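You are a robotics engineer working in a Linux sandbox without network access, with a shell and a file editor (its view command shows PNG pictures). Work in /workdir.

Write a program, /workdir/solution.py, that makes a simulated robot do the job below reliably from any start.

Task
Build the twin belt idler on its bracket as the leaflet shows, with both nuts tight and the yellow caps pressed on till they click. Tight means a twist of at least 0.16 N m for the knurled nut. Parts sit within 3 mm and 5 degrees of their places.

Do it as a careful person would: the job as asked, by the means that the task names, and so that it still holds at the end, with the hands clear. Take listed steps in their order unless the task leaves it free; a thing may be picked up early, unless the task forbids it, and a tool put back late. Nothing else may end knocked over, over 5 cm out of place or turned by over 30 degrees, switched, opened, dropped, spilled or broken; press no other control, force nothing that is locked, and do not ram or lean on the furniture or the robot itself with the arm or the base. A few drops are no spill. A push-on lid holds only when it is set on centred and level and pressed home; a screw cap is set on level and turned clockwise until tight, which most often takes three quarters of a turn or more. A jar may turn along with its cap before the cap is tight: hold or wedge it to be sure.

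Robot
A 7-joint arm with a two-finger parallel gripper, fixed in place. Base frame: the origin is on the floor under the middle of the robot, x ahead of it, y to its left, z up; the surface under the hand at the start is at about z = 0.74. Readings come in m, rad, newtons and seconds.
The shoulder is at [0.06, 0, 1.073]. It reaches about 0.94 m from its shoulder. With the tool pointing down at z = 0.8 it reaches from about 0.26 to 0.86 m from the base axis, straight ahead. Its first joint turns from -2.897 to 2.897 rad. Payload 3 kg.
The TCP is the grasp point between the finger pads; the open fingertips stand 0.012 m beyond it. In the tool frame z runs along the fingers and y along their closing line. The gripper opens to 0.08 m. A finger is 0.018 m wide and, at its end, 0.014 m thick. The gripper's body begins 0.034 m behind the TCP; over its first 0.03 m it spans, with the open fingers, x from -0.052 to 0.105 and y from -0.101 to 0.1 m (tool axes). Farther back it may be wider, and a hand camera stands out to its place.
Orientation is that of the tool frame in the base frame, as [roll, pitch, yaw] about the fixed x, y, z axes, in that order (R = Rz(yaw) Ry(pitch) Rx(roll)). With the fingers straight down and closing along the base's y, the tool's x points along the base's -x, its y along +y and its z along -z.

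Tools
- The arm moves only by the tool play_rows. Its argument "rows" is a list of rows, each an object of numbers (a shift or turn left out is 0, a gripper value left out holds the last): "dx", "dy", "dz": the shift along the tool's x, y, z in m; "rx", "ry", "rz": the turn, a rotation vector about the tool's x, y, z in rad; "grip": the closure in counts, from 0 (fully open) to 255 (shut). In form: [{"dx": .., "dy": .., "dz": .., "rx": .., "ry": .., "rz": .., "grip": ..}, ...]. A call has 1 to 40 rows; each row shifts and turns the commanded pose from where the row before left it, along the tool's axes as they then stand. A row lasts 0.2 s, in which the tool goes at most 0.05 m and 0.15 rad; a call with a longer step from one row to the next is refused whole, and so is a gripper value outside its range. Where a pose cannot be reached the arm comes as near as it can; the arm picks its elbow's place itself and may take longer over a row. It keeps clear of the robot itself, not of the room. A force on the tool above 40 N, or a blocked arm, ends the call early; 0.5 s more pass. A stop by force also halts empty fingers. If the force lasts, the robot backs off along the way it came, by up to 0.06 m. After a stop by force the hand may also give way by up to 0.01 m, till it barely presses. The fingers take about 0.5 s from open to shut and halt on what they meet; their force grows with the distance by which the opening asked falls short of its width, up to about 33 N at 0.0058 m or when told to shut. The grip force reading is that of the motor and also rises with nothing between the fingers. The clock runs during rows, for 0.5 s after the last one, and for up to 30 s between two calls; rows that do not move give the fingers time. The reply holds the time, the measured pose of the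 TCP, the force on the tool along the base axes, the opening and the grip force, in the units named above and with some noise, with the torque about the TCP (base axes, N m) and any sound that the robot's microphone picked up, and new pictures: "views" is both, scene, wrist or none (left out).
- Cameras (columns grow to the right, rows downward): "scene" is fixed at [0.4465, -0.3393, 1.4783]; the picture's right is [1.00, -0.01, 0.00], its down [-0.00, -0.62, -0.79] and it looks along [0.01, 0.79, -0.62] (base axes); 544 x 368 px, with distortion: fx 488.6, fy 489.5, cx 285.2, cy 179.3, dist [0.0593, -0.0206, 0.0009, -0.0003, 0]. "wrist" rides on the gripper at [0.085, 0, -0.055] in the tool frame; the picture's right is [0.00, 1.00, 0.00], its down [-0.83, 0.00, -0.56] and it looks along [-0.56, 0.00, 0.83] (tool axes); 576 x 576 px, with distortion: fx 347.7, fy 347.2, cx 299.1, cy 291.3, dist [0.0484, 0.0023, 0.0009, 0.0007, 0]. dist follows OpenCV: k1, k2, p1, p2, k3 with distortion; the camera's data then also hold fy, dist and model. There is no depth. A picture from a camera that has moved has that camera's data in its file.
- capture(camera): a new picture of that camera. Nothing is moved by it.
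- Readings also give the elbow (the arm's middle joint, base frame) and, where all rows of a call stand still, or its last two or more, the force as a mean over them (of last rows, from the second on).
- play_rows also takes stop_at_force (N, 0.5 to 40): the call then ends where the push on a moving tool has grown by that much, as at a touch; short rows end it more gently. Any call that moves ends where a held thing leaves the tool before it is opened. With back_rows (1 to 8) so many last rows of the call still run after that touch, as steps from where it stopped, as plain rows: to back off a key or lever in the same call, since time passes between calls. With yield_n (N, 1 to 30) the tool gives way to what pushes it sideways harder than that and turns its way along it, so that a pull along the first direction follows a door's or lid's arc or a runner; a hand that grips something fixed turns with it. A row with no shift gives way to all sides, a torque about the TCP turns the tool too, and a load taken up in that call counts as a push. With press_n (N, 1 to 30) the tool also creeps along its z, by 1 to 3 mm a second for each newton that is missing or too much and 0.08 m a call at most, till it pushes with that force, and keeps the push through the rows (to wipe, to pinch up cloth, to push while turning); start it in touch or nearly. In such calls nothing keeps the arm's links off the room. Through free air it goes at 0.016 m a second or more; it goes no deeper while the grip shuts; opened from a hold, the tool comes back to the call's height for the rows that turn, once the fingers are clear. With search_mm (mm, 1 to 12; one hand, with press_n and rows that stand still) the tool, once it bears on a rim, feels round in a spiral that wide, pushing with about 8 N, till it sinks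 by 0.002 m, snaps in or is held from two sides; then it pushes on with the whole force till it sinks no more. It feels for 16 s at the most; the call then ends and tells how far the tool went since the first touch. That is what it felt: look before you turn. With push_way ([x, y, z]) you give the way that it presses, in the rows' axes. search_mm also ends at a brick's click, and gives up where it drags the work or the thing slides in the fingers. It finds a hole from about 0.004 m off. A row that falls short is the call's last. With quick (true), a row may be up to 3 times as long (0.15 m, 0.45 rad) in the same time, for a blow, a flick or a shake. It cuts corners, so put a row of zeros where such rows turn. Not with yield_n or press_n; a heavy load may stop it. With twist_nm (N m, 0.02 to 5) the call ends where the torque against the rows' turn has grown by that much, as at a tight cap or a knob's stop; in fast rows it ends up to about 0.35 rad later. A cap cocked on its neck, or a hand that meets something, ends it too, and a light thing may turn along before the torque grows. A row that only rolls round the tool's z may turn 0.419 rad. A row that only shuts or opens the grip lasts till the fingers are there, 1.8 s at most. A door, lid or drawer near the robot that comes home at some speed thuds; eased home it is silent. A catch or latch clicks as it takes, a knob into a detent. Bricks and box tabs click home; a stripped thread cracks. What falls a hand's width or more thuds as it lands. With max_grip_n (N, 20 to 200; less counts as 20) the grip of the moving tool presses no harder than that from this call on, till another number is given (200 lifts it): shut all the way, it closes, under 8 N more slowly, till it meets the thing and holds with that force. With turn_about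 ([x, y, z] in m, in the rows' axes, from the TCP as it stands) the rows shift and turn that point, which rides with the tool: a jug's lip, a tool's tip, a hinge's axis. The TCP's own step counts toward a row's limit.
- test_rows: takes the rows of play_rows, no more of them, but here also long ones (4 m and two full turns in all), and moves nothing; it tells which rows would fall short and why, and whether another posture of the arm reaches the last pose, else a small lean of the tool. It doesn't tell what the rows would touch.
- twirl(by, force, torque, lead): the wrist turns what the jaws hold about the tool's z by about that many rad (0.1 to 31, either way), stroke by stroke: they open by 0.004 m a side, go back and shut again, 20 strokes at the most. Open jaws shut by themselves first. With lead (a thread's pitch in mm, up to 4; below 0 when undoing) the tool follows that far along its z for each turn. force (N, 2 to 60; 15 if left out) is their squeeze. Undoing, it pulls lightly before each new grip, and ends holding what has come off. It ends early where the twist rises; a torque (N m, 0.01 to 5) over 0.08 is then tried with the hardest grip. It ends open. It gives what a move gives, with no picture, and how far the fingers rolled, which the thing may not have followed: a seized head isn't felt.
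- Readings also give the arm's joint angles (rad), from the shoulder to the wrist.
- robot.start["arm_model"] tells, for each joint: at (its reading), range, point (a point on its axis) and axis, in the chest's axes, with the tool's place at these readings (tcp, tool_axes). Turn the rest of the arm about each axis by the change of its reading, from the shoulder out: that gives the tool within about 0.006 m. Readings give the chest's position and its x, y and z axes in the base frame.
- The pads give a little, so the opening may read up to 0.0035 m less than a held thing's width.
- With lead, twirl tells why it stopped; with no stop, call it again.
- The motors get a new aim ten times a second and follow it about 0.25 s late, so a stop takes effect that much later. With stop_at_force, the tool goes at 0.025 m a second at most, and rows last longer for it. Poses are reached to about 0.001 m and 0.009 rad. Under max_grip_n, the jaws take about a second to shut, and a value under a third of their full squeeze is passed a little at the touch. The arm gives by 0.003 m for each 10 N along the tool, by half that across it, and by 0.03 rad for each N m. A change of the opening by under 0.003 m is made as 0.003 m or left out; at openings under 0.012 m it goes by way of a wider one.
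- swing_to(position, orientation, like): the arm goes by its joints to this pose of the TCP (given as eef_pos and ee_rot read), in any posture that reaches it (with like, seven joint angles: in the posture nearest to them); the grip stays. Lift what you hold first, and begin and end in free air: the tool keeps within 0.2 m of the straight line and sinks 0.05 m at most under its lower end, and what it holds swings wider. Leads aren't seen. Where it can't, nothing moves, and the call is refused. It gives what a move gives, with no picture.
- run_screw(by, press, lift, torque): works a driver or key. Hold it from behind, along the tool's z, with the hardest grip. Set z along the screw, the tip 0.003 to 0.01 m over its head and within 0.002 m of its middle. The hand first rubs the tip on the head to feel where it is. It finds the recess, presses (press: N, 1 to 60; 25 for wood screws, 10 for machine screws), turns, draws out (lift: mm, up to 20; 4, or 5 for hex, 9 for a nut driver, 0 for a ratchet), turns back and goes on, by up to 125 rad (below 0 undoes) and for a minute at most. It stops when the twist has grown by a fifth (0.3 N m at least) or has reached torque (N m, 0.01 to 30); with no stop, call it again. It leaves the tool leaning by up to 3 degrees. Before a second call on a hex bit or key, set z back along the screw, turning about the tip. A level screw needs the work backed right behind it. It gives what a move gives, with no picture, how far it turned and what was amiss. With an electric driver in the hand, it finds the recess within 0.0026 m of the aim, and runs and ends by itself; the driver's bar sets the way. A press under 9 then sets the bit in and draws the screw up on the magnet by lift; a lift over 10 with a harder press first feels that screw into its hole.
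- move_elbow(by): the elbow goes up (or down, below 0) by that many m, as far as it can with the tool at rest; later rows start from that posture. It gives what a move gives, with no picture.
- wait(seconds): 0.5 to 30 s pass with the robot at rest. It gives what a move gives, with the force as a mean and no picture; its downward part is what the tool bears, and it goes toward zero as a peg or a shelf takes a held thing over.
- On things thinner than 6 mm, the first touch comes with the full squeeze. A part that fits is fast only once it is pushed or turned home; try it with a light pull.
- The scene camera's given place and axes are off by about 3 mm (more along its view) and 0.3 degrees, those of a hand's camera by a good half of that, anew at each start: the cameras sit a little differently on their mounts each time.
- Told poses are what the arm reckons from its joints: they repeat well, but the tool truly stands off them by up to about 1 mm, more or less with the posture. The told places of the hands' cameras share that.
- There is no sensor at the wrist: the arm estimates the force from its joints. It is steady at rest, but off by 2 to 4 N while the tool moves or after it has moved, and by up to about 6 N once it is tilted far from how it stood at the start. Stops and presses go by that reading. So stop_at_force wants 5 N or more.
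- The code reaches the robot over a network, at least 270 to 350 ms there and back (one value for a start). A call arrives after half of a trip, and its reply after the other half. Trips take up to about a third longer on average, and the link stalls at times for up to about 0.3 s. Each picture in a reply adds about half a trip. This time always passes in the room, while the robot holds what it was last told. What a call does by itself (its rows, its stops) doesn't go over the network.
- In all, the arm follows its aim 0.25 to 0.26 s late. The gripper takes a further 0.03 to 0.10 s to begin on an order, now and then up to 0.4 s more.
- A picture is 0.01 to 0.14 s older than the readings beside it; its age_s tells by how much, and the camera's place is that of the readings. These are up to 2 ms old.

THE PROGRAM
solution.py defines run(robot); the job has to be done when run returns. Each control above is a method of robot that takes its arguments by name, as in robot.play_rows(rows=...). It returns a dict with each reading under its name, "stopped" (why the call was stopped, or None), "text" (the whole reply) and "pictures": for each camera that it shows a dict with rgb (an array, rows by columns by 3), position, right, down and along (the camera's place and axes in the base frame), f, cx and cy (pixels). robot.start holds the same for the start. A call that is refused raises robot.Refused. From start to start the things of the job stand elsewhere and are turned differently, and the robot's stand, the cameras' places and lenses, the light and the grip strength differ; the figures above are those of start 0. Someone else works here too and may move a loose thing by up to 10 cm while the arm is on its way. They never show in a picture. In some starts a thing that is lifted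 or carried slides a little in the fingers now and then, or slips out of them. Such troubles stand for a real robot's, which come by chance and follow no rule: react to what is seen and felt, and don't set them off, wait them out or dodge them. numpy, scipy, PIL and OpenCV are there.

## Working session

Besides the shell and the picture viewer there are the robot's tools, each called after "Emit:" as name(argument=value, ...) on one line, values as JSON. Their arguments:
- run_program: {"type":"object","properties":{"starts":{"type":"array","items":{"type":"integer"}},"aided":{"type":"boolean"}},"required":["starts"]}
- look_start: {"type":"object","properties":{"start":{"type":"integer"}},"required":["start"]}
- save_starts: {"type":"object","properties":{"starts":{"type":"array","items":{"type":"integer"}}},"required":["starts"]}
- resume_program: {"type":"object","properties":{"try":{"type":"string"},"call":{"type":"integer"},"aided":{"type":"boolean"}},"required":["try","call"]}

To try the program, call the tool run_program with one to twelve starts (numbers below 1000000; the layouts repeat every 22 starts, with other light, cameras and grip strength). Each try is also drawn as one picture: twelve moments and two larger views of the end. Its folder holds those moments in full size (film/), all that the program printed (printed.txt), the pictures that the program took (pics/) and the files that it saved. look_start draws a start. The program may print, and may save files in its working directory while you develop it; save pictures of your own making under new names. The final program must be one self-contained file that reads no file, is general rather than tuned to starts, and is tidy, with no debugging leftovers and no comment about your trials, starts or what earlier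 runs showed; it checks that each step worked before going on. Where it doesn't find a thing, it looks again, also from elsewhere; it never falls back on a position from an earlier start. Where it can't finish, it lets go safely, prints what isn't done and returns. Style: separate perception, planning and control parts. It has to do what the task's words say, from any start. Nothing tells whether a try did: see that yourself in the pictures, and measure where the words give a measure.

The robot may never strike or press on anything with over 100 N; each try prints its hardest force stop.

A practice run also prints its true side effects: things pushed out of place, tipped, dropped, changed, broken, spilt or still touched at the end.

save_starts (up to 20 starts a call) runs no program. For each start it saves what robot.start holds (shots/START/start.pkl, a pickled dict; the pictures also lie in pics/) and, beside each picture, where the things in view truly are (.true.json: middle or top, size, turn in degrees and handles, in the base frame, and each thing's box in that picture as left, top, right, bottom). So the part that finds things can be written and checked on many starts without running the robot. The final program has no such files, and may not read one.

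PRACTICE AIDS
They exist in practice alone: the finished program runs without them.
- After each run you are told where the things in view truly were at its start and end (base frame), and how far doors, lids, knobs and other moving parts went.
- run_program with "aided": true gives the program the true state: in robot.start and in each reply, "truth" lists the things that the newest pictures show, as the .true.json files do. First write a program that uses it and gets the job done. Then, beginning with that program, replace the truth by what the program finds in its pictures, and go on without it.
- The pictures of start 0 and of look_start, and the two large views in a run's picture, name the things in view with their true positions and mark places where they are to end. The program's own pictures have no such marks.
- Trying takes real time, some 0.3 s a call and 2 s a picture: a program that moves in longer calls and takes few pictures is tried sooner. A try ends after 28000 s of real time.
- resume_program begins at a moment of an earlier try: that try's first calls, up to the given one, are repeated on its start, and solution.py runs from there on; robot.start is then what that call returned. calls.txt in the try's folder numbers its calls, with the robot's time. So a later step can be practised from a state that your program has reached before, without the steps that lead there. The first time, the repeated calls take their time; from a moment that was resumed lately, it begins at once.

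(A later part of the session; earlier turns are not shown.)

```bash
cd /workdir && cat src/00_model.py src/30_plan.py
```

```text
"""Build the twin belt idler on its bracket, in the order of the leaflet.

The file has five parts: the model (what the things and the hand measure),
perception, planning, control, and the job that ties them together.
Lengths are in metres and angles in radians.
"""
from contextlib import suppress
from dataclasses import dataclass, field, replace
from functools import cached_property
from itertools import product

import cv2
import numpy as np
from scipy.optimize import least_squares
from scipy.spatial.transform import Rotation

# =============================================================================
# Model
# =============================================================================

MM = 0.001
UP = np.array([0.0, 0.0, 1.0])
ROUGH_TABLE_Z = 0.74
CARD_HEIGHT = 8 * MM

# The bracket's frame: origin in the middle of the plate's top, x away from the
# label, y to the left of someone who reads it.
PLATE_HEIGHT = 22 * MM
PLATE_HALF = np.array([32, 114.1]) * MM
FIXTURE_HEIGHT = 6 * MM
FIXTURE_HALF = np.array([52, 134]) * MM
SLABS = (PLATE_HALF, 0.0), (FIXTURE_HALF, FIXTURE_HEIGHT - PLATE_HEIGHT)    # with the heights of their tops
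HOLE_Y, HOLE_RADIUS = 94 * MM, 10.2 * MM
STUD_Y, STUD_RADIUS, STUD_TOP = 42 * MM, 6 * MM, 76 * MM
LEFT, RIGHT = 1, -1


def unit(v):
    return v / np.linalg.norm(v, axis=-1, keepdims=True)


def turn(vector):
    """The rotation matrix of a rotation vector."""
    return Rotation.from_rotvec(vector).as_matrix()


def wrap(angle):
    return (angle + np.pi) % (2 * np.pi) - np.pi


def level(angle):
    """The level unit vector that has this bearing."""
    return np.array([np.cos(angle), np.sin(angle), 0.0])


def lattice(*ticks):
    """All the points that have these coordinates."""
    return np.stack(np.meshgrid(*ticks, indexing="ij"), -1).reshape(-1, len(ticks))


@dataclass(frozen=True)
class Bracket:
    origin: np.ndarray
    yaw: float

    def point(self, x, y, z=0.0):
        return self.origin + turn(self.yaw * UP) @ [x, y, z]

    @property
    def table_z(self):
        return self.origin[2] - PLATE_HEIGHT

    @cached_property
    def surface(self):
        """Points all over the tops of the plate and of the fixture under it."""
        tops = [lattice(*(np.linspace(-half, half, round(half / (3 * MM))) for half in halves), [z])
                for halves, z in SLABS]
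        return self.origin + np.vstack(tops) @ turn(self.yaw * UP).T


@dataclass(frozen=True, eq=False)
class Kind:
    """A kind of round part, standing the right way up."""
    name: str
    colour: str
    drums: np.ndarray   # (radius, bottom, top) of each cylinder it is made of, from the foot up
    rims: np.ndarray    # (radius, height) of each circle that shows on its top, the outermost first
    bore: float         # radius of the hole in its top
    hold: float         # height of the fingers' lowest edge above its foot

    @property
    def height(self):
        return self.drums[-1, 2]

    @property
    def radius(self):
        return self.drums[:, 0].max()

    @property
    def width(self):
        """Its width where it is gripped."""
        return 2 * self.drums[-1, 0]

    @cached_property
    def surface(self):
        return np.vstack([drum_surface(*drum) for drum in self.drums])


def drum_surface(radius, bottom, top):
    """Points all over a cylinder's side and top."""
    rings = [(radius, z) for z in np.linspace(bottom, top, 2 + int((top - bottom) / (6 * MM)))]
    rings += [(inner, top) for inner in np.arange(radius - 5 * MM, 0, -5 * MM)]
    return np.array([r * level(angle) + z * UP for r, z in rings for angle in np.arange(16) * np.pi / 8])


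def kind_in_mm(name, colour, drums, rims, bore, hold):
    return Kind(name, colour, np.array(drums) * MM, np.array(rims) * MM, bore * MM, hold * MM)


MOUNT = kind_in_mm("rubber mount", "black", [(9.3, 0, 12), (15, 12, 21)], [(14.9, 20.7), (7.1, 21)], 6.2, 10)
LINER = kind_in_mm("liner", "yellow", [(5.5, 0, 18), (11, 18, 26)], [(10.8, 25.7), (3.9, 24.9)], 3.9, 15)
SPACER = kind_in_mm("spacer", "yellow", [(12, 0, 10)], [(12, 9.6), (6.3, 9.5)], 6.3, 2.5)
BEARING = kind_in_mm("bearing", "red", [(16, 0, 10)], [(16, 9.5), (13.7, 9.6), (8.9, 9.7), (6.3, 9.5)], 6.3, 2.5)
TUBE = kind_in_mm("tube", "steel", [(9, 0, 14)], [(9, 13.6), (6.3, 13.5)], 6.3, 4)
PLAIN_PULLEY = kind_in_mm("plain pulley", "steel", [(28, 0, 32)], [(28, 31.6), (16.2, 31)], 16.2, 21)
RIBBED_PULLEY = kind_in_mm("ribbed pulley", "black", [(28, 0, 3), (26, 3, 29), (28, 29, 32)],
                           [(28, 31.6), (16.2, 31)], 16.2, 21)
SHIELD = kind_in_mm("shield", "steel", [(23, 0, 2), (12, 2.7, 10)], [(12, 9.6), (6.3, 9.5)], 6.3, 4.5)
NUT = kind_in_mm("nut", "black", [(15, 1.2, 12)], [(14.9, 11.3), (5.3, 11.4)], 5.3, 3)
CAP = kind_in_mm("cap", "yellow", [(9, 0, 15)], [(9, 12.7), (6.9, 15)], 0, 5)
KINDS = (MOUNT, LINER, SPACER, BEARING, TUBE, PLAIN_PULLEY, RIBBED_PULLEY, SHIELD, NUT, CAP)
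REVERSIBLE = (SPACER, BEARING, TUBE, PLAIN_PULLEY, RIBBED_PULLEY, NUT)     # the same either way up


@dataclass(frozen=True, eq=False)
class Part:
    kind: Kind
    foot: np.ndarray    # the middle of its underside
    score: float = 1.0  # how well pictures bear it out
    looks: int = 0      # how many pictures show it
    axes: np.ndarray = field(default_factory=lambda: np.eye(3))
    among: tuple = ()   # drums on the same axis that hide some of it
    squash: float = 0.0  # the share by which a grip narrows it along its y

    @classmethod
    def around(cls, kind, middle, axis):
        """The part that has its middle there and its top towards axis."""
        axes = turn(np.arccos(np.clip(axis[2], -1, 1)) * level(np.arctan2(axis[1], axis[0]) + np.pi / 2))
        return cls(kind, middle - kind.height / 2 * axis, axes=axes)

    def placed(self, points):
        return self.foot + points @ self.axes.T

    @property
    def middle(self):
        return self.placed(self.kind.height / 2 * UP)

    @property
    def axis(self):
        return self.axes[:, 2]

    @property
    def tilt(self):
        return np.arccos(np.clip(self.axis[2], -1, 1))

    @property
    def surface(self):
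        return self.placed(self.kind.surface)

    @property
    def lowest(self):
        return self.surface[:, 2].min()


@dataclass(frozen=True)
class Step:
    """A part and its seat on the bracket."""
    kind: Kind
    y: float
    seat: float         # height of its foot above the plate once it is fitted
    entry: float        # height at which its foot meets the stud or the hole

    @property
    def in_hole(self):
        return abs(self.y) == HOLE_Y

    def __str__(self):
        return f"{'left' if self.y > 0 else 'right'} {self.kind.name}"


# The leaflet's steps.
STEPS = [Step(kind, side * y, seat * MM, entry * MM) for left, right, y, seat, entry in [
    (MOUNT, MOUNT, HOLE_Y, -12, 0), (LINER, LINER, HOLE_Y, -9, 9),
    (SPACER, SPACER, STUD_Y, 0, 76), (BEARING, BEARING, STUD_Y, 10, 76), (TUBE, TUBE, STUD_Y, 20, 76),
    (PLAIN_PULLEY, RIBBED_PULLEY, STUD_Y, 11, 76), (BEARING, BEARING, STUD_Y, 34, 76),
    (SHIELD, SHIELD, STUD_Y, 44, 76), (NUT, NUT, STUD_Y, 54.5, 76), (CAP, CAP, STUD_Y, 67, 76),
] for kind, side in ((left, LEFT), (right, RIGHT))]
UNFASTENED = {NUT: 65.1 * MM, CAP: 70.5 * MM}   # heights of their feet when they are just set on
THREAD_ANGLE = 12 * np.pi                       # from there to the nut's seat
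THREAD_LEAD = 1.5 * MM / (2 * np.pi)
TIGHT = 0.16                                    # N m


def number_of(kind, things):
    """How many of these parts or steps are of the kind."""
    return sum(thing.kind is kind for thing in things)


LEAFLET_WIDTH, LEAFLET_HEIGHT, LEAFLET_SLOPE = 0.43, 0.28, 0.33


@dataclass(frozen=True)
class Leaflet:
    foot: np.ndarray    # the middle of its lower edge
    yaw: float          # the bearing it leans back to

    @cached_property
    def surface(self):
        half = LEAFLET_WIDTH / 2 + 10 * MM
        paper = lattice([0.0], np.arange(-half, half, 8 * MM), np.arange(0, LEAFLET_HEIGHT, 8 * MM))
        paper[:, 0] += LEAFLET_SLOPE * paper[:, 2]
        return self.foot + paper @ turn(self.yaw * UP).T


SHOULDER = np.array([0.06, 0.0, 1.073])
FULL_OPENING, FINGER_TIP, FINGER_HALF_WIDTH = 80 * MM, 12 * MM, 9 * MM


def bearing(point):
    """The bearing of a point from the shoulder."""
    return np.arctan2(point[1] - SHOULDER[1], point[0] - SHOULDER[0])


def distance(point):
    """The level distance of a point from the shoulder."""
    return np.linalg.norm((point - SHOULDER)[:2])


def finger_boxes(opening):
    """Both fingers as (low corner, high corner) boxes in the tool's frame."""
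    one = np.array([[(-9, 0, -6), (9, 15, 12)], [(-10, 6, -15), (10, 22, -6)], [(-10, 10, -34), (10, 28, -15)]]) * MM
    one = one + [0, opening / 2, 0]
    return np.vstack([one, np.sort(one * [1, -1, 1], axis=1)])


# The gripper's body in two tiers, its plug, the camera, the camera's stalk and the wrist.
BODY_BOXES = np.array([[(-23, -101, -60), (23, 101, -34)], [(-32, -104, -100), (32, 104, -60)],
                       [(-53, -16, -81), (-29, 16, -44)], [(73, -13, -84), (110, 13, -49)],
                       [(30, -8, -100), (80, 8, -66)], [(-50, -50, -300), (50, 50, -100)]]) * MM


@dataclass(frozen=True)
class Pose:
    """A pose of the hand with its closing line level.

    heading is the bearing of the camera's side of the hand, counted on past a
    full turn as the wrist winds up; a positive lean lifts that side.
    """
    tcp: np.ndarray
    heading: float
    lean: float = 0.0

    @property
    def axes(self):
        return turn(self.heading * UP) @ turn([0, -self.lean, 0]) @ np.diag([1.0, -1.0, -1.0])

    @property
    def wind(self):
        """The heading, counted from the arm's bearing."""
        return self.heading - bearing(self.tcp)

    def resembles(self, other):
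        return np.linalg.norm(self.tcp - other.tcp) < 10 * MM and abs(self.axes - other.axes).max() < 0.25

    def shifted(self, by):
        return replace(self, tcp=self.tcp + by)

    def swung_to(self, tcp):
        """The pose at another point, with the same wind."""
        return Pose(tcp, bearing(tcp) + self.wind, self.lean)

    def at_height(self, z):
        return replace(self, tcp=np.r_[self.tcp[:2], z])




# =============================================================================
# Planning
# =============================================================================

class Trouble(Exception):
    """A step did not work out; it may on another go."""


class Impasse(Exception):
    """The job cannot go on."""


JAW_ROOM = 12 * MM                      # how much wider than a part the fingers open
HOVER = 50 * MM                         # how far above a grasp the hand stops to look
TRAVEL_HEIGHT = STUD_TOP + 18 * MM      # of the lowest point of hand and load, above the plate
HEADROOM = 10 * MM                      # between a load that is carried low and the loose parts
FRONT_LANE = 90 * MM                    # how far before the studs such a load passes and rises
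FREE_AIR_Z = ROUGH_TABLE_Z + 0.2
WIND_LEAST, WIND_MOST = 1.3, 6.8        # the range of a pose's wind
LEANS = -0.5, 0.9                       # the range of the lean with the fingers at the table
UPPER_ARM, FOREARM, WRIST_OFFSET, WRIST_TO_TCP = 0.3266, 0.3928, 0.088, 0.207
SPANS = 0.22, 0.707                     # the range of the wrist's distance from the shoulder
WRIST_BACKBEND = 0.25                   # how far the hand may bend back from the line of the forearm


def pinch_point(lean):
    """The point between the pads, near their lower corner, at which parts are gripped; in the tool's frame."""
    return np.array([-5 * lean, 0, 8]) * MM


def finger_depth(lean):
    """How far the fingers' lowest edge is below the TCP."""
    return FINGER_HALF_WIDTH * abs(np.sin(lean)) + FINGER_TIP * np.cos(lean)


def easy_wind(lean):
    """The wind that has the wrist on the robot's side."""
    return 2 * np.pi if lean > 0.15 else np.pi


@dataclass(frozen=True)
class Hold:
    """How a part sits in the hand: its foot in the tool's frame, and the lean that has it upright."""
    kind: Kind
    foot: np.ndarray
    lean: float

    @classmethod
    def planned(cls, kind, lean, height=None):
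        """The hold that has the fingers' lowest edge at the part's usual height, or at this one."""
        axes = Pose(np.zeros(3), 0.0, lean).axes
        foot = np.r_[(axes @ pinch_point(lean))[:2], -finger_depth(lean) - (height or kind.hold)]
        return cls(kind, foot @ axes, lean)

    @classmethod
    def measured(cls, part, tcp, axes):
        up = part.axis @ axes
        return cls(part.kind, (part.foot - tcp) @ axes, np.arctan2(up[0], -up[2]))

    def pose(self, foot, heading):
        """The pose that has the part upright with its foot at this point."""
        pose = Pose(foot, heading, self.lean)
        return pose.shifted(-pose.axes @ self.foot)

    def part(self, tcp, axes):
        return Part(self.kind, tcp + axes @ self.foot, axes=axes @ Pose(tcp, 0.0, self.lean).axes.T)


def hang(pose, hold):
    """How far the lowest point of the fingers and their load is below the TCP."""
    return max(finger_depth(pose.lean), pose.tcp[2] - hold.part(pose.tcp, pose.axes).lowest if hold else 0.0)


def steps_through(poses, most_shift, most_turn):
    """Evenly spaced poses that lead from the first pose through the others."""
    steps = []
    for a, b in zip(poses, poses[1:]):
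        shift, swing, tip = b.tcp - a.tcp, b.heading - a.heading, b.lean - a.lean
        count = int(np.ceil(max(np.linalg.norm(shift) / most_shift, np.hypot(swing, tip) / most_turn)))
        steps += [Pose(a.tcp + t * shift, a.heading + t * swing, a.lean + t * tip)
                  for t in np.arange(1, count + 1) / max(count, 1)]
    return steps or [poses[-1]]


def reachable(pose):
    """Whether the arm gets there without being folded up, stretched out, or bent back too far at the wrist."""
    fingers, flange = pose.axes[:, 2], pose.tcp - WRIST_TO_TCP * pose.axes[:, 2] - SHOULDER
    along, across = flange @ fingers, np.linalg.norm(np.cross(flange, fingers)) - WRIST_OFFSET
    span = np.hypot(along, across)
    if not SPANS[0] < span < SPANS[1]:
        return False
    forearm = np.arccos((span ** 2 + FOREARM ** 2 - UPPER_ARM ** 2) / (2 * span * FOREARM))
    return forearm - np.arctan2(across, along) < WRIST_BACKBEND


def clearance(pose, opening, obstacles):
    """The distance from the hand to the nearest of these points, counted up to 2 cm."""
    local = (obstacles - pose.tcp) @ pose.axes
    local = local[(abs(local[:, 0] - 0.03) < 0.1) & (abs(local[:, 1]) < 0.125) & (local[:, 2] < 0.032)][:, None]
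    low, high = np.vstack([BODY_BOXES, finger_boxes(opening)]).swapaxes(0, 1)
    return np.linalg.norm(local - np.clip(local, low, high), axis=2).min(initial=0.02)


def load_clearance(part, obstacles):
    """The distance from an upright part, or from the space above it, to the nearest of these points."""
    offset = obstacles - part.foot
    gaps = np.c_[np.linalg.norm(offset[:, :2], axis=1) - part.kind.radius, -offset[:, 2]]
    return np.linalg.norm(np.maximum(gaps, 0), axis=1).min()


def crowding(pose, kind, obstacles):
    """A cost that grows as the hand, open round such a part, gets near to things; infinite where it cannot be."""
    room = clearance(pose, kind.width + JAW_ROOM, obstacles) if reachable(pose) else 0.0
    return max(0.0, 2 - room / (4 * MM)) ** 2 if room > MM else np.inf


def lookout(point, height, aside=0.0):
    """An upright pose at that height above a point, from which the hand's camera shows it."""
    towards, back = bearing(point), min(0.45 * height, distance(point) - 0.34)
    return Pose(point + turn(towards * UP) @ [-back, aside, height], towards + np.pi)


def resting(towards):
    """An upright pose on this bearing with free air all round."""
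    return Pose(SHOULDER + 0.48 * level(towards), towards + np.pi)


class Bench:
    """What stands where, and the poses and ways that keep the hand clear of it."""

    def __init__(self, bracket, leaflet):
        self.bracket, self.leaflet, self.cards = bracket, leaflet, np.zeros((0, 3))
        self.loose, self.done, self.tried = [], [], []

    @property
    def floors(self):
        return self.bracket.table_z + CARD_HEIGHT, self.bracket.table_z

    def place(self, reach, angle):
        """The point of the table at this distance from the shoulder and this angle from the bracket."""
        return np.r_[SHOULDER[:2], self.bracket.table_z] + reach * level(bearing(self.bracket.origin) + angle)

    def lacks(self, kind):
        return number_of(kind, self.loose + self.done) < number_of(kind, STEPS)

    def may_stand(self, points):
        """Whether these points are off the fixture and not behind the leaflet."""
        free = (abs((points - self.bracket.origin) @ turn(self.bracket.yaw * UP))[..., :2] > FIXTURE_HALF).any(-1)
        if self.leaflet:
            behind, aside, _ = ((points - self.leaflet.foot) @ turn(self.leaflet.yaw * UP)).T
            free &= (behind < 0) | (abs(aside) > LEAFLET_WIDTH / 2 + 0.3 * behind)
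        return free

    def may_lie(self, part):
        """Whether a stray part would be on top of whatever else is there."""
        cover = (self.obstacles(over=part.middle[2] - 5 * MM) - part.middle)[:, :2]
        corners = lattice([-3, 3], [-3, 3]) * MM
        buried = all((np.linalg.norm(cover - corner, axis=1) < 4.5 * MM).any() for corner in corners)
        local = (part.surface - self.bracket.origin) @ turn(self.bracket.yaw * UP)
        local = local[np.hypot(local[:, 0], abs(local[:, 1]) - HOLE_Y) > HOLE_RADIUS + 3 * MM]
        sunk = any(((abs(local[:, :2]) < halves - 3 * MM).all(1) & (local[:, 2] < top - 3 * MM)).any()
                   for halves, top in [*SLABS, (np.inf, -PLATE_HEIGHT)])
        return not buried and not sunk and 0.3 < distance(part.middle) < 0.9

    def standing(self, part):
        """The part set true on the table or a card, if that is how it stands."""
        for floor in self.floors:
            if part.tilt < 0.12 and abs(part.foot[2] - floor) < 2.5 * MM and self.may_stand(part.foot):
                return Part(part.kind, np.r_[part.middle[:2], floor])
        return None

    def seated(self, step, bracket=None):
        """A step's part on its seat."""
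        among = [drum + np.array([0, 1, 1]) * (other.seat - step.seat)
                 for other in self.done if other.y == step.y and other != step for drum in other.kind.drums]
        if not step.in_hole:
            among.append((STUD_RADIUS, -step.seat, STUD_TOP - step.seat))
        return Part(step.kind, (bracket or self.bracket).point(0, step.y, step.seat), among=tuple(among))

    def built(self):
        """The surfaces of the studs and of the parts fitted so far."""
        studs = [self.bracket.point(0, y) + drum_surface(STUD_RADIUS, 0, STUD_TOP) for y in (STUD_Y, -STUD_Y)]
        return studs + [self.seated(step).surface for step in self.done]

    def obstacles(self, over=None):
        """Points all over what the hand could meet above this height, which is the cards' unless it is given."""
        surfaces = [self.bracket.surface, self.cards, *self.built(), *(part.surface for part in self.loose)]
        if self.leaflet:
            surfaces.append(self.leaflet.surface - 4 * MM * level(self.leaflet.yaw))
        points = np.vstack(surfaces).astype(np.float32)
        return points[points[:, 2] > (self.floors[0] if over is None else over) + 3 * MM]

    def best_heading(self, hold, feet, obstacles):
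        """(cost, heading) of the best way to hold the part at all these places."""
        towards = bearing(feet[0])
        best = np.inf, towards + easy_wind(hold.lean)
        for swing in sorted(np.arange(-60, 61) * 0.1, key=abs):
            cost, wind = abs(swing), easy_wind(hold.lean) + swing
            if cost < best[0] and WIND_LEAST < wind < WIND_MOST:
                cost += sum(crowding(hold.pose(foot, towards + wind), hold.kind, obstacles) for foot in feet)
                best = min(best, (cost, towards + wind))
        return best

    def release_height(self, step, hold, heading):
        """How far down the part's foot can be taken before the hand would meet something."""
        lowest, obstacles = UNFASTENED.get(step.kind, step.seat), self.obstacles()
        for height in np.arange(step.entry, lowest - MM / 2, -MM):
            pose = hold.pose(self.bracket.point(0, step.y, height - MM), heading)
            if min(clearance(pose, hold.kind.width + room, obstacles) for room in (0, JAW_ROOM)) < 1.5 * MM:
                return height
        return lowest

    def place_heading(self, step, hold):
        """(cost, heading) for fitting the held part."""
        lowest = step.seat if step.in_hole else max(step.seat, 42 * MM)
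        feet = [self.bracket.point(0, step.y, z) for z in (lowest + 9 * MM, step.entry + 15 * MM)]
        return self.best_heading(hold, feet, self.obstacles())

    def grasp(self, part, step):
        """The pose in which to grip a standing part so that it can also be fitted, if there is one."""
        obstacles, best = self.obstacles(over=part.foot[2]), (np.inf, None)
        leans = (0.6, 0.7, 0.45, 0.3, 0.0) if step.in_hole else (0.0, 0.25, 0.4, 0.55, 0.7)
        for rank, lean in enumerate(leans):
            if 2 * rank < best[0]:
                hold = Hold.planned(part.kind, lean)
                cost, heading = self.best_heading(hold, [part.foot, part.foot + HOVER * UP], obstacles)
                cost += 2 * rank + self.place_heading(step, hold)[0]
                if cost < best[0]:
                    best = cost, hold.pose(part.foot, heading)
        return best[1]

    def rescue(self, part):
        """The pose in which to grip a stray part so that leaning the hand sets it most nearly upright, if any.

        New poses are preferred to those tried before. At need, the fingertips may touch down on something low,
        or take the part end to end just to bring it into the open.
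        """
        waist, best = part.placed((part.kind.hold + part.kind.height) / 2 * UP), (np.inf, None)
        every, tall = (np.vstack([self.obstacles(over=z), part.surface]) for z in (part.lowest, waist[2] - 2 * MM))
        for wind, lean in product(np.arange(WIND_LEAST, WIND_MOST, 0.1), np.linspace(*LEANS, 11)):
            pose = Pose(waist, bearing(waist) + wind, lean)
            askew = abs(part.axis @ pose.axes[:, 1])
            endwise = askew > 0.3
            pose = replace(pose, tcp=(part.middle if endwise else waist) - pose.axes @ pinch_point(lean))
            pose = pose.at_height(max(pose.tcp[2], part.lowest + 2 * MM + finger_depth(lean)))
            upright = 0.0 if endwise else Hold.measured(part, pose.tcp, pose.axes).lean
            cost = 40 - 6 * askew if endwise else 6 * askew + 12 * abs(upright - np.clip(upright, *LEANS))
            cost += abs(lean) + abs(upright) + 0.2 * abs(wind - easy_wind(lean))
            cost += 5 * sum(pose.resembles(other) for other in self.tried)
            if cost < best[0]:
                way_down = [pose.shifted(z * UP) for z in (0, HOVER, 0.11)]
                cost += min(extra + sum(crowding(place, part.kind, obstacles) for place in way_down)
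                            for extra, obstacles in ((0, every), (8, tall)))
                best = min(best, (cost, pose), key=lambda option: option[0])
        self.tried += [best[1]] if best[1] else []
        return best[1]

    def parking(self, hold):
        """The pose that sets a held part down on the free table before the bracket, as nearly upright as may be."""
        obstacles = self.obstacles(over=self.bracket.table_z)
        spot = max((self.place(distance(self.bracket.origin) - 0.14, angle) for angle in np.arange(-0.2, 0.21, 0.05)),
                   key=lambda point: np.linalg.norm(obstacles - point, axis=1).min())
        leaning = Hold(hold.kind, np.zeros(3), np.clip(hold.lean, *LEANS))
        tcp = spot + (hang(leaning.pose(spot, 0.0), hold) + 0.5 * MM) * UP
        heading = self.best_heading(leaning, [tcp, tcp + (PLATE_HEIGHT + TRAVEL_HEIGHT) * UP], obstacles)[1]
        return leaning.pose(tcp, heading)

    def pushing(self, step, bracket):
        """The pose that has the fingertips on the top of the step's part, or as far down as the hand can go."""
        hold = Hold.planned(step.kind, 0.6 if step.in_hole else 0.0, step.kind.height)
        heading = self.place_heading(step, hold)[1]
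        return hold.pose(bracket.point(0, step.y, self.release_height(step, hold, heading)), heading)

    def stroke(self, tcp, opening):
        """The widest range of headings through which the upright hand can roll here."""
        obstacles, towards, ends = self.obstacles(), bearing(tcp), []
        for way, limit in ((-0.1, WIND_LEAST + 0.1), (0.1, 2 * np.pi)):
            wind = np.pi
            while way * (limit - wind) > 0 and clearance(Pose(tcp, towards + wind + way), opening, obstacles) > 4 * MM:
                wind += way
            ends.append(towards + wind)
        return ends

    def raised(self, pose, hold=None):
        """The pose lifted so that the hand and its load are above the studs."""
        return pose.at_height(max(pose.tcp[2], self.bracket.origin[2] + TRAVEL_HEIGHT + hang(pose, hold)))

    def bypass(self, start, end, kind):
        """The point by way of which a load gets from start to end over the fewest loose parts, and yet soon."""
        nearer = lattice(np.linspace(-0.15, 0, 16), np.linspace(-0.18, 0.18, 37), [0.0])
        choice, cost = start + nearer @ turn(bearing(start) * UP).T, 0.0
        for tip in (start, end):
            way = np.linspace(tip[:2], choice[:, :2], 60)
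            toll = np.ones(way.shape[:2])
            for part in self.loose:
                apart = np.linalg.norm(way - part.foot[:2], axis=2) / (kind.radius + part.kind.radius + 5 * MM)
                toll += np.maximum(1 - apart, 0) * part.kind.height / (2 * MM)
            cost += np.linalg.norm(way[-1] - way[0], axis=1) * toll.mean(0)
        return choice[np.argmin(cost)]

    def low_way(self, start, goal, hold):
        """A way onto the bracket that keeps a load low: past the loose parts, along the front, and only then up."""
        origin, away = self.bracket.origin, level(self.bracket.yaw)
        away *= np.sign(away @ (origin - SHOULDER))
        left, front = np.cross(UP, away), goal.shifted(-FRONT_LANE * away)
        corner_y = np.clip((start.tcp - origin) @ left, -FIXTURE_HALF[1], FIXTURE_HALF[1])
        corner = origin - FRONT_LANE * away + corner_y * left
        tallest = max(step.kind.height for step in STEPS if step not in self.done)
        low = self.floors[0] + tallest + HEADROOM + hang(goal, hold)
        high = max(low, goal.tcp[2] + 5 * MM)
        across = start.swung_to(self.bypass(start.tcp, corner, hold.kind)), goal.swung_to(corner), front
        return [start.at_height(max(low, start.tcp[2])), *(pose.at_height(low) for pose in across),
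                front.at_height(high), goal.at_height(high)]

    def route(self, start, goal, opening, hold=None):
        """Up, across and down; by way of the robot's side of the table where the straight way is not clear.

        A load is taken to the bracket by the low way if that is clear.
        Wide turns are made upright, since they would twist the arm if the hand leant.
        """
        up, over, obstacles = self.raised(start, hold), self.raised(goal, hold), self.obstacles()
        wide_turn = abs(goal.wind - start.wind) > 1.5
        across = [self.raised(replace(pose, lean=0.0), hold) if wide_turn else pose for pose in (up, over)]

        def room(poses):
            return min(clearance(pose, opening, obstacles) if reachable(pose) else 0.0 for pose in poses)

        if clearance(goal, opening, obstacles) == 0:
            raise Trouble("there is no room for the hand")
        if hold and not wide_turn and not self.may_stand(goal.tcp):
            way = self.low_way(start, goal, hold)
            steps = steps_through(way, 0.01, 0.06)
            load_room = min(load_clearance(hold.part(pose.tcp, pose.axes), obstacles) for pose in steps)
            if load_room > 8 * MM and room(steps) >= min(8 * MM, room([way[0], goal]) - MM):
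                return way + [goal]
        options, enough = [], min(12 * MM, room([up, over]) - MM)
        for back in (0.0, 0.05, 0.1, 0.15):
            way = [up, *(pose.shifted(-back * level(bearing(pose.tcp))) for pose in across), over]
            options.append((room(steps_through(way, 0.02, 0.12)), way))
            if options[-1][0] >= enough:
                break
        return max(options, key=lambda option: option[0])[1] + [goal]
```

```bash
cd /workdir && cat src/50_job.py
```

```text
# =============================================================================
# The job
# =============================================================================

# (x, y, z) in the bracket's frame, swing and lean of the poses that calibrate the hand's camera.
CALIBRATION_POSES = [((-0.03, -0.02, 0.12), 0.8, 0), ((0, 0, 0.125), 0, 0.35),
                     ((-0.03, 0.02, 0.12), -0.8, 0), ((-0.09, 0, 0.11), 0, -0.25)]
# (distance from the shoulder, angle from the bracket) of the places where parts are looked for, round by round.
SURVEY = [[(0.68, -0.32), (0.74, -0.55), (0.68, 0.32), (0.74, 0.55)],
          [(0.8, 0.4), (0.6, 0.45), (0.6, -0.45), (0.8, -0.4)],
          [(0.72, -0.8), (0.55, -0.7), (0.52, -0.1), (0.52, 0.15), (0.55, 0.7), (0.72, 0.8)]]
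SEARCH = [*product([0.38], np.linspace(-0.7, 0.7, 4)), *product((0.52, 0.66, 0.8), np.linspace(-0.75, 0.75, 7))]
SEEN, PLAINLY_SEEN = 0.35, 0.55     # likenesses from which a part counts as being there
SEAT_TOLERANCE = 2.2 * MM
RUBBER_GRIP = 27.6 * MM             # the opening that holds a rubber mount and leaves it round
SQUEEZE = {NUT: {"max_grip_n": 33}, CAP: {"max_grip_n": 24}}
ATTEMPTS = 6


class Job:
    def __init__(self, robot):
        self.robot, self.arm = robot, Arm(robot)
        self.mount, self.bench = np.zeros(6), None
        self.hold = None        # how the part in the fingers is taken to sit
        self.last_seen = None   # how a picture last showed it to sit

    def relax(self):
        """Rise into free air and swing into an easy posture there."""
        arm, rest = self.arm, resting(bearing(self.arm.tcp))
        for pose in (self.bench.raised(arm.pose, self.hold) if self.bench else arm.pose, rest):
            arm.drag(pose.tcp)
            self.check_way()
        if arm.tcp[2] > FREE_AIR_Z:
            arm.swing(rest)
            self.check_way()
        dbg('RELAX', arm.reading['joint angles'])

    def check_way(self):
        """Make sure that the last move met nothing and lost nothing."""
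        if self.arm.reading["stopped"] and not self.arm.lost_load:
            raise Trouble(f"the arm was {self.arm.reading['stopped']}")
        if self.hold and not self.arm.grips():
            raise Trouble(f"the {self.hold.kind.name} slipped out of the fingers")

    def travel(self, goal, opening=None, **options):
        """Go to a pose over the top of everything. The fingers change their opening once they are up."""
        arm = self.arm
        for fell_short in (False, True):
            if fell_short or (arm.contorted and not self.hold):
                self.relax()
            way = self.bench.route(arm.pose, goal, opening or arm.opening, self.hold) if self.bench else [goal]
            rise_first = opening is not None and len(way) > 1 and way[0].tcp[2] > arm.tcp[2] + 5 * MM
            arrived = (not rise_first or arm.move(way.pop(0))) and arm.move(*way, opening=opening, **options)
            self.check_way()
            if arrived:
                return
        raise Trouble("the arm does not get there")

    # ----- looking ---------------------------------------------------------

    def view(self):
        """The hand camera's picture from the last move."""
        view = View(self.arm.reading["pictures"]["wrist"], self.mount)
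        view.hide_fingers(self.arm.tcp, self.arm.axes, self.arm.opening)
        return view

    def look_from(self, pose, opening=FULL_OPENING):
        self.travel(pose, opening, views="wrist")
        return self.view()

    def find_bracket(self):
        """Look where the fixed camera shows something red, then all along the table."""
        hints = [bracket.origin for bracket, _ in spot_brackets(View(self.robot.start["pictures"]["scene"]))[:3]]
        hints += [0.7 * level(angle) + ROUGH_TABLE_Z * UP for angle in np.arange(1.5, -1.6, -0.5)]
        for point in hints:
            for _ in range(2):
                view = self.look_from(lookout(point, 0.2))
                spots = spot_brackets(view)
                if not spots:
                    break
                bracket, match = fit_bracket(view, spots[0][0], 4 * MM, (12, 8, 4, 2.5))
                if spots[0][1] and match > 0.7:
                    return bracket, view
                point = spots[0][0].origin
        raise Impasse("the bracket is nowhere to be seen")

    def get_ready(self):
        """Find the bracket, calibrate the hand's camera on it, and find the leaflet, the cards and the parts."""
        bracket, first = self.find_bracket()
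        facing = bearing(bracket.origin) + wrap(2 * (bracket.yaw - bearing(bracket.origin))) / 2
        sightings = [(first, bracket)]
        for place, swing, lean in CALIBRATION_POSES:
            view = self.look_from(Pose(Bracket(bracket.origin, facing).point(*place), facing + np.pi + swing, lean))
            sightings.append((view, fit_bracket(view, bracket, 4 * MM, (12, 8, 4, 2.5))[0]))
        self.mount, bracket, misfit = calibrate(sightings)
        if misfit > 0.5:
            raise Impasse("the pictures of the bracket do not agree")
        self.bench = Bench(bracket, find_leaflet([view for view, _ in sightings], bracket))
        dbg('calib', self.mount * 1e3, bracket, misfit, self.bench.leaflet)
        cards = find_cards([first, *self.survey([first])], bracket)
        self.bench.cards = cards[self.bench.may_stand(cards)]

    def survey(self, earlier=()):
        """Look over the table, ever more widely and at last for faint matches too, until each part is seen twice."""
        bench, views = self.bench, []
        for places, least_score in zip(SURVEY, (0.45, 0.45, 0.27)):
            views += [self.look_from(lookout(bench.place(*place) + CARD_HEIGHT * UP, 0.25)) for place in places]
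            bench.leaflet = find_leaflet([*earlier, *views[:4]], bench.bracket) or bench.leaflet
            parts = find_parts(views, bench.floors, bench.may_stand, least_score)
            bench.loose = [part for part in parts if part.looks > 1]
            dbg('survey', bench.leaflet, [(p.kind.name, p.foot.round(3).tolist(), round(float(p.score), 2)) for p in bench.loose])
            if not any(bench.lacks(kind) for kind in KINDS):
                break
        return views

    def look_round(self, point):
        """Pictures of a point of the table from three sides, with what is known to be there taken out of them."""
        bench = self.bench
        views = [self.look_from(lookout(point, *where)) for where in ((0.2, -0.06), (0.16, 0.0), (0.2, 0.06))]
        known = bench.loose + [bench.seated(step) for step in bench.done]
        for view in views:
            view.explain(placed_outline(part, view.eye) for part in known)
            if bench.leaflet:
                view.hide(bench.leaflet.surface + 40 * MM * UP)
        return views

    def look_for(self, kind, point):
        """The best match for a stray part near this point, if any. A distant match gets a closer look."""
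        views = []
        for _ in range(2):
            point = np.r_[point[:2], self.bench.bracket.table_z]
            views += self.look_round(point)
            part = find_stray(views, kind, point, self.bench.may_lie)
            dbg('ROUND', kind.name, point, part and (part.middle, 'tilt %.2f score %.2f' % (part.tilt, part.score)))
            tag(kind='stray', name=kind.name, foot=part.foot, axes=part.axes) if part else None
            if not part or part.score < SEEN or np.linalg.norm((part.middle - point)[:2]) < 50 * MM:
                break
            point = part.middle
        return part

    def search(self, kind, point):
        """Find a part again: first round the point, then ever farther off."""
        places = sorted((self.bench.place(*place) for place in SEARCH), key=lambda place: np.linalg.norm(place - point))
        best, enough = Part(kind, point, 0.0), SEEN + (0.1 if kind.colour == "yellow" else 0.15)
        for place in [point, *places]:
            best = likeliest([best, self.look_for(kind, place) or best])[0]
            if best.score > enough:
                break
        if best.score < SEEN:
            raise Impasse(f"a {kind.name} is nowhere to be seen")
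        return best

    def refit_bracket(self):
        """The bracket as the arm has it in this posture."""
        view = self.view()
        held = [self.hold.part(self.arm.tcp, self.arm.axes).surface] if self.hold else []
        for surface in self.bench.built() + held:
            view.hide(surface)
        bracket, match = fit_bracket(view, self.bench.bracket, 0.5 * MM, (5, 3, 2))
        dbg('refit', (bracket.origin - self.bench.bracket.origin) * 1e3, '%.4f %.2f' % (bracket.yaw - self.bench.bracket.yaw, match))
        return bracket if match > 0.6 else self.bench.bracket

    def find_over_seat(self, step):
        """The step's part at any height on its stud or in its hole, as seen from two sides; None if it is not there."""
        bench, seated, views = self.bench, self.bench.seated(step), []
        for aside in (-0.04, 0.04):
            views.append(self.look_from(lookout(seated.foot, 0.125, aside)))
            views[-1].eye += seated.foot - bench.seated(step, self.refit_bracket()).foot
        heights = np.arange(-2 * MM, step.entry - step.seat + 2 * MM, 0.3 * MM)
        part = fit_part(views, best_shifted(views, seated, np.outer(heights, UP)), ON_ITS_STUD, (2, 2))
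        dbg('OVER', step, (part.foot - seated.foot) * 1e3, '%.2f' % part.score)
        tag(kind='over', name=step.kind.name, foot=part.foot, axes=part.axes, among=part.among)
        return part if part.score > SEEN else None

    # ----- taking and putting down -----------------------------------------

    def see_hold(self, expected, ways, freedoms):
        """How the picture has the part in the fingers, and by how many pixels that is news."""
        arm, kind = self.arm, expected.kind
        if not (arm.grips() and -7.5 * MM < arm.opening - kind.width < 1.5 * MM):
            raise Trouble(f"the fingers have no proper hold of the {kind.name}")
        view, guess = self.view(), expected.part(arm.tcp, arm.axes)
        if kind is MOUNT:
            guess = replace(guess, squash=0.7 * (1 - arm.opening / kind.width))
        part = fit_part([view], best_shifted([view], guess, shifts_along(ways, 5 * MM)), freedoms, (3, 2))
        apart = min(pixels_apart(view, part, known) for known in (guess, self.hold.part(arm.tcp, arm.axes)))
        dbg('hold', kind.name, 'd', ((part.foot - guess.foot) @ arm.axes) * 1e3, 'score %.2f px %.1f' % (part.score, apart))
        tag(kind='hold', name=kind.name, foot=part.foot, axes=part.axes, squash=part.squash)
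        if part.score < 0.2:
            raise Trouble(f"the {kind.name} does not show in the fingers as it should")
        return Hold.measured(part, arm.tcp, arm.axes), apart

    def check_hold(self):
        """Follow the part if it has slid in the fingers since the last look."""
        before, hold, axes = self.last_seen, self.hold, self.arm.axes
        seen, apart = self.see_hold(before, axes.T[::2], leeway((1, 0.3, 1), (0, 0.03), axes))
        if apart > 2.5:
            self.hold = Hold(hold.kind, hold.foot + seen.foot - before.foot, hold.lean + seen.lean - before.lean)
            self.last_seen = seen
            dbg('SLID')

    def close_on(self, kind):
        """Grip a part. A rubber mount is gripped anew until it is neither squashed nor loose."""
        arm, asked = self.arm, RUBBER_GRIP if kind is MOUNT else 0.0
        arm.grip(asked, views="wrist", **SQUEEZE.get(kind, {}))
        for _ in range(4):
            if kind is MOUNT and not (arm.grips() and abs(arm.opening - RUBBER_GRIP) < 1.4 * MM):
                asked += 0.35 * (RUBBER_GRIP - arm.opening)
                arm.grip(kind.width + JAW_ROOM)
                arm.grip(asked, views="wrist")
        if not arm.grips():
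            raise Trouble(f"the fingers missed the {kind.name}")

    def pick(self, part, pose, just_seen=False):
        """Look at the part from just above the pose, then go down and grip it. One just seen may be hidden there."""
        arm, kind = self.arm, part.kind
        if pose is None:
            raise Trouble(f"the hand cannot get at the {kind.name}")
        view = self.look_from(pose.shifted(HOVER * UP), kind.width + JAW_ROOM)
        seen = fit_part([view], best_shifted([view], part, shifts_along(LEVEL_WAYS, 4 * MM)), ON_ITS_FLOOR, (2, 2))
        dbg('hover', (seen.foot - part.foot) * 1e3, '%.2f' % seen.score)
        tag(kind='hover', name=kind.name, foot=seen.foot, axes=seen.axes)
        if seen.score < (SEEN if np.linalg.norm(seen.foot - part.foot) < 1.5 * MM else PLAINLY_SEEN):
            if not just_seen:
                raise Trouble(f"the {kind.name} is no longer where it was")
            seen = part
        pose = pose.shifted(seen.foot - part.foot)
        if arm.move(pose.shifted(30 * MM * UP), speed=0.05):
            arm.lower(pose.tcp[2], spirals=(0.0,))
        if arm.tcp[2] > pose.tcp[2] + 5 * MM:
            raise Trouble(f"the fingers met something on their way to the {kind.name}")
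        if arm.reading["stopped"]:
            arm.move(pose.at_height(arm.tcp[2] + 2.5 * MM))
        hold = Hold.measured(seen, arm.tcp, arm.axes)
        self.hold = replace(hold, foot=hold.foot * [1, 0, 1])
        self.close_on(kind)

    def take(self, step):
        """Of the parts that suit the step, take the one nearest to the bracket: it need not pass over the others."""
        bench = self.bench
        choice = [part for part in bench.loose if part.kind is step.kind]
        if not choice:
            raise Trouble(f"no {step.kind.name} has been seen")
        part = min(choice, key=lambda part: np.linalg.norm(part.foot - bench.bracket.origin))
        bench.loose.remove(part)
        dbg('TAKE', step, part.foot)
        self.pick(part, bench.grasp(part, step))
        self.last_seen, apart = self.see_hold(self.hold, LEVEL_WAYS, ON_ITS_FLOOR)
        if apart > 5:
            self.hold = self.last_seen

    def let_go(self):
        self.arm.grip(max(self.hold.kind.width + JAW_ROOM, self.arm.opening + JAW_ROOM / 2))
        self.hold = None

    def put_down(self):
        """Empty the hand. What it still holds is set down on the free table, or failing that right below."""
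        arm = self.arm
        if self.hold and arm.grips():
            pose = self.bench.parking(self.hold)
            dbg('PARK', pose, self.hold.lean)
            with suppress(Trouble):
                self.travel(pose.shifted(15 * MM * UP))
            if arm.grips():
                arm.lower(pose.tcp[2], spirals=(0.0,))
        if self.hold:
            self.let_go()

    def retrieve(self, step, stray):
        """Have a stray part stand upright where the hand can take it."""
        bench = self.bench
        for _ in range(ATTEMPTS):
            part = bench.standing(stray)
            if part and bench.grasp(part, step):
                bench.loose.append(part)
                return
            dbg('RESCUE')
            self.pick(stray, bench.rescue(stray), just_seen=True)
            self.put_down()
            stray = self.search(step.kind, self.arm.tcp)
        raise Trouble(f"the {step.kind.name} does not stay upright")

    # ----- fitting ---------------------------------------------------------

    def set_on(self, step):
        """Take the held part onto its stud or into its hole, as far as the hand can go along, and let go.

        A part that catches is lifted and tried a little aside. Only on a stud does it feel round first,
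        since rubber would cling and tip it over.
        """
        arm, bench = self.arm, self.bench
        heading = bench.place_heading(step, self.hold)[1]
        self.travel(self.hold.pose(bench.bracket.point(0, step.y, step.entry + 12 * MM), heading), views="wrist")
        for attempt in range(8 if step.in_hole else 3):
            self.check_hold()
            bracket, hold = self.refit_bracket(), self.hold
            release = bench.release_height(step, hold, heading)
            aim = bracket.point(0, step.y) + 0.8 * MM * np.sqrt(attempt) * level(heading + 0.75 + 2.4 * attempt)
            above, below = (hold.pose(aim + z * UP, heading) for z in (step.entry + 5 * MM, release))
            arrived = arm.move(above, speed=0.025) and arm.lower(below.tcp[2], () if step.in_hole else SPIRALS)
            dbg('INSERT', step, attempt, 'wind %.2f release %.1f reached %.1f' % (heading - bearing(below.tcp), release * 1e3, (hold.part(arm.tcp, arm.axes).foot[2] - bracket.origin[2]) * 1e3), (arm.tcp - below.tcp) * 1e3)
            if arm.lost_load:
                self.let_go()
                raise Trouble(f"the {step.kind.name} slipped out of the fingers")
            if arrived:
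                self.let_go()
                return bracket
            if not arm.move(above.shifted(7 * MM * UP), speed=0.05, views="wrist"):
                break
        raise Trouble(f"the {step.kind.name} does not go on")

    def tighten(self, step, bracket):
        """Turn the nut down stroke by stroke, until it has stood the twist twice running."""
        arm, wide = self.arm, NUT.width + 10 * MM

        def pose(turn_left, heading):
            return Hold.planned(NUT, 0.0).pose(bracket.point(0, step.y, step.seat + turn_left * THREAD_LEAD), heading)

        def wind_back(turn_left, angle):
            start = (least + most + angle) / 2
            arm.play(arm.roll(arm.pose.heading - start) + [STILL])
            if not arm.move(pose(turn_left, start)):
                raise Trouble("the fingers do not get round the nut")

        least, most = self.bench.stroke(pose(THREAD_ANGLE / 2, 0.0).tcp, wide)
        self.travel(pose(THREAD_ANGLE, np.clip(arm.pose.heading, least, most)), wide)
        strokes = int(np.ceil((THREAD_ANGLE + 1.5) / (most - least)))
        angle, stood = (THREAD_ANGLE + 1.5) / strokes, 0
        for turn_left in np.arange(strokes, 0, -1) * angle:
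            wind_back(turn_left, angle)
            arm.play([grip_row(0.0), *arm.roll(angle, angle * THREAD_LEAD), STILL, STILL, grip_row(wide)])
            if arm.opening < wide - 2 * MM:
                arm.grip(wide)
        for _ in range(12):
            wind_back(0.0, 1.5)
            arm.play([grip_row(0.0), STILL, STILL], in_touch=True)
            arm.play(arm.roll(1.2, step=0.06), in_touch=True, twist_nm=TIGHT + 0.03)
            stood = stood + 1 if "torque" in (arm.reading["stopped"] or "") else 0
            dbg('TWIST', stood)
            arm.play([*arm.roll(0.3), STILL, STILL], in_touch=True)
            arm.grip(wide)
            if stood == 2:
                return
        raise Trouble("the nut does not come tight")

    def push_down(self, step, bracket):
        """Bear lightly on the part's top with the fingertips, either side of its bore."""
        kind, pose = step.kind, self.bench.pushing(step, bracket)
        above = pose.at_height(bracket.origin[2] + step.entry + kind.height + finger_depth(pose.lean) + 3 * MM)
        self.travel(above, 2 * kind.bore + 4 * MM if kind.bore else 0.0)
        self.arm.lower(pose.tcp[2] - MM)

    def press_cap(self, step, bracket):
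        """Press on the cap, ever harder, until it clicks."""
        self.push_down(step, bracket)
        for force in (16, 22, 28):
            self.arm.press(force)
            dbg('CAP', force, self.arm.sounds, '%.1f' % ((self.arm.tcp[2] - bracket.origin[2]) * 1e3 - 27))
            if self.arm.heard_click:
                return
        raise Trouble("the cap does not click")

    def check_seat(self, step, bracket):
        """Rise and look whether the part sits where it should. One that has stuck on its way is pushed home."""
        arm, bench = self.arm, self.bench
        arm.move(bench.raised(arm.pose.shifted(30 * MM * UP)), speed=0.1, views="wrist")
        seated = bench.seated(step, bracket)
        part = fit_part([self.view()], seated, ON_ITS_STUD, (3, 2))
        dbg('SEAT', step, (part.foot - seated.foot) * 1e3, '%.2f' % part.score)
        tag(kind='seat', name=step.kind.name, foot=part.foot, axes=part.axes, among=part.among)
        if part.score > PLAINLY_SEEN and np.linalg.norm(part.foot - seated.foot) < SEAT_TOLERANCE:
            return
        for _ in range(3):
            part = self.find_over_seat(step)
            if part is None:
                break
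            if np.linalg.norm(part.foot - bench.seated(step).foot) < SEAT_TOLERANCE:
                return
            self.push_down(step, bracket)
        raise Trouble(f"the {step.kind.name} is not on its seat")

    def recover(self, step):
        """Sort things out after a trouble. Tells whether the step's part is where set_on would have left it."""
        arm, bench, seat = self.arm, self.bench, self.bench.seated(step).foot
        self.put_down()
        if not bench.lacks(step.kind):
            return False
        lost_at, part = arm.tcp, None
        if np.linalg.norm((lost_at - seat)[:2]) < 0.1:
            lost_at, part = (lost_at + seat) / 2, self.find_over_seat(step)
        if part and (step.kind in UNFASTENED or np.linalg.norm(part.foot - seat) < SEAT_TOLERANCE):
            return True
        self.retrieve(step, part or self.search(step.kind, lost_at))
        return False

    def fit(self, step):
        """Do one step of the leaflet, with a new go after each trouble."""
        self.arm.sounds.clear()
        for attempt in range(ATTEMPTS):
            try:
                bracket = self.bench.bracket
                if attempt == 0 or not self.recover(step):
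                    self.take(step)
                    bracket = self.set_on(step)
                if step.kind is NUT:
                    self.tighten(step, bracket)
                if step.kind is CAP:
                    self.press_cap(step, bracket)
                self.check_seat(step, bracket)
                self.bench.done.append(step)
                return
            except Trouble as trouble:
                dbg('TROUBLE', trouble)
                print(f"{step}: {trouble}")
        raise Impasse(f"the {step} cannot be fitted")

    def withdraw(self):
        """Put down what is still held and take the hand clear of everything."""
        self.put_down()
        self.arm.move(self.arm.pose.at_height(max(self.arm.tcp[2], FREE_AIR_Z)))


def run(robot):
    job = Job(robot)
    try:
        job.get_ready()
        for step in STEPS:
            job.fit(step)
        print("The idler is built: both nuts are tight and both caps have clicked.")
    except (Trouble, Impasse, robot.Refused) as reason:
        left = [str(step) for step in STEPS if not job.bench or step not in job.bench.done]
        print(f"Stopped: {reason}. Not fitted: {', '.join(left)}.")
    job.withdraw()
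```

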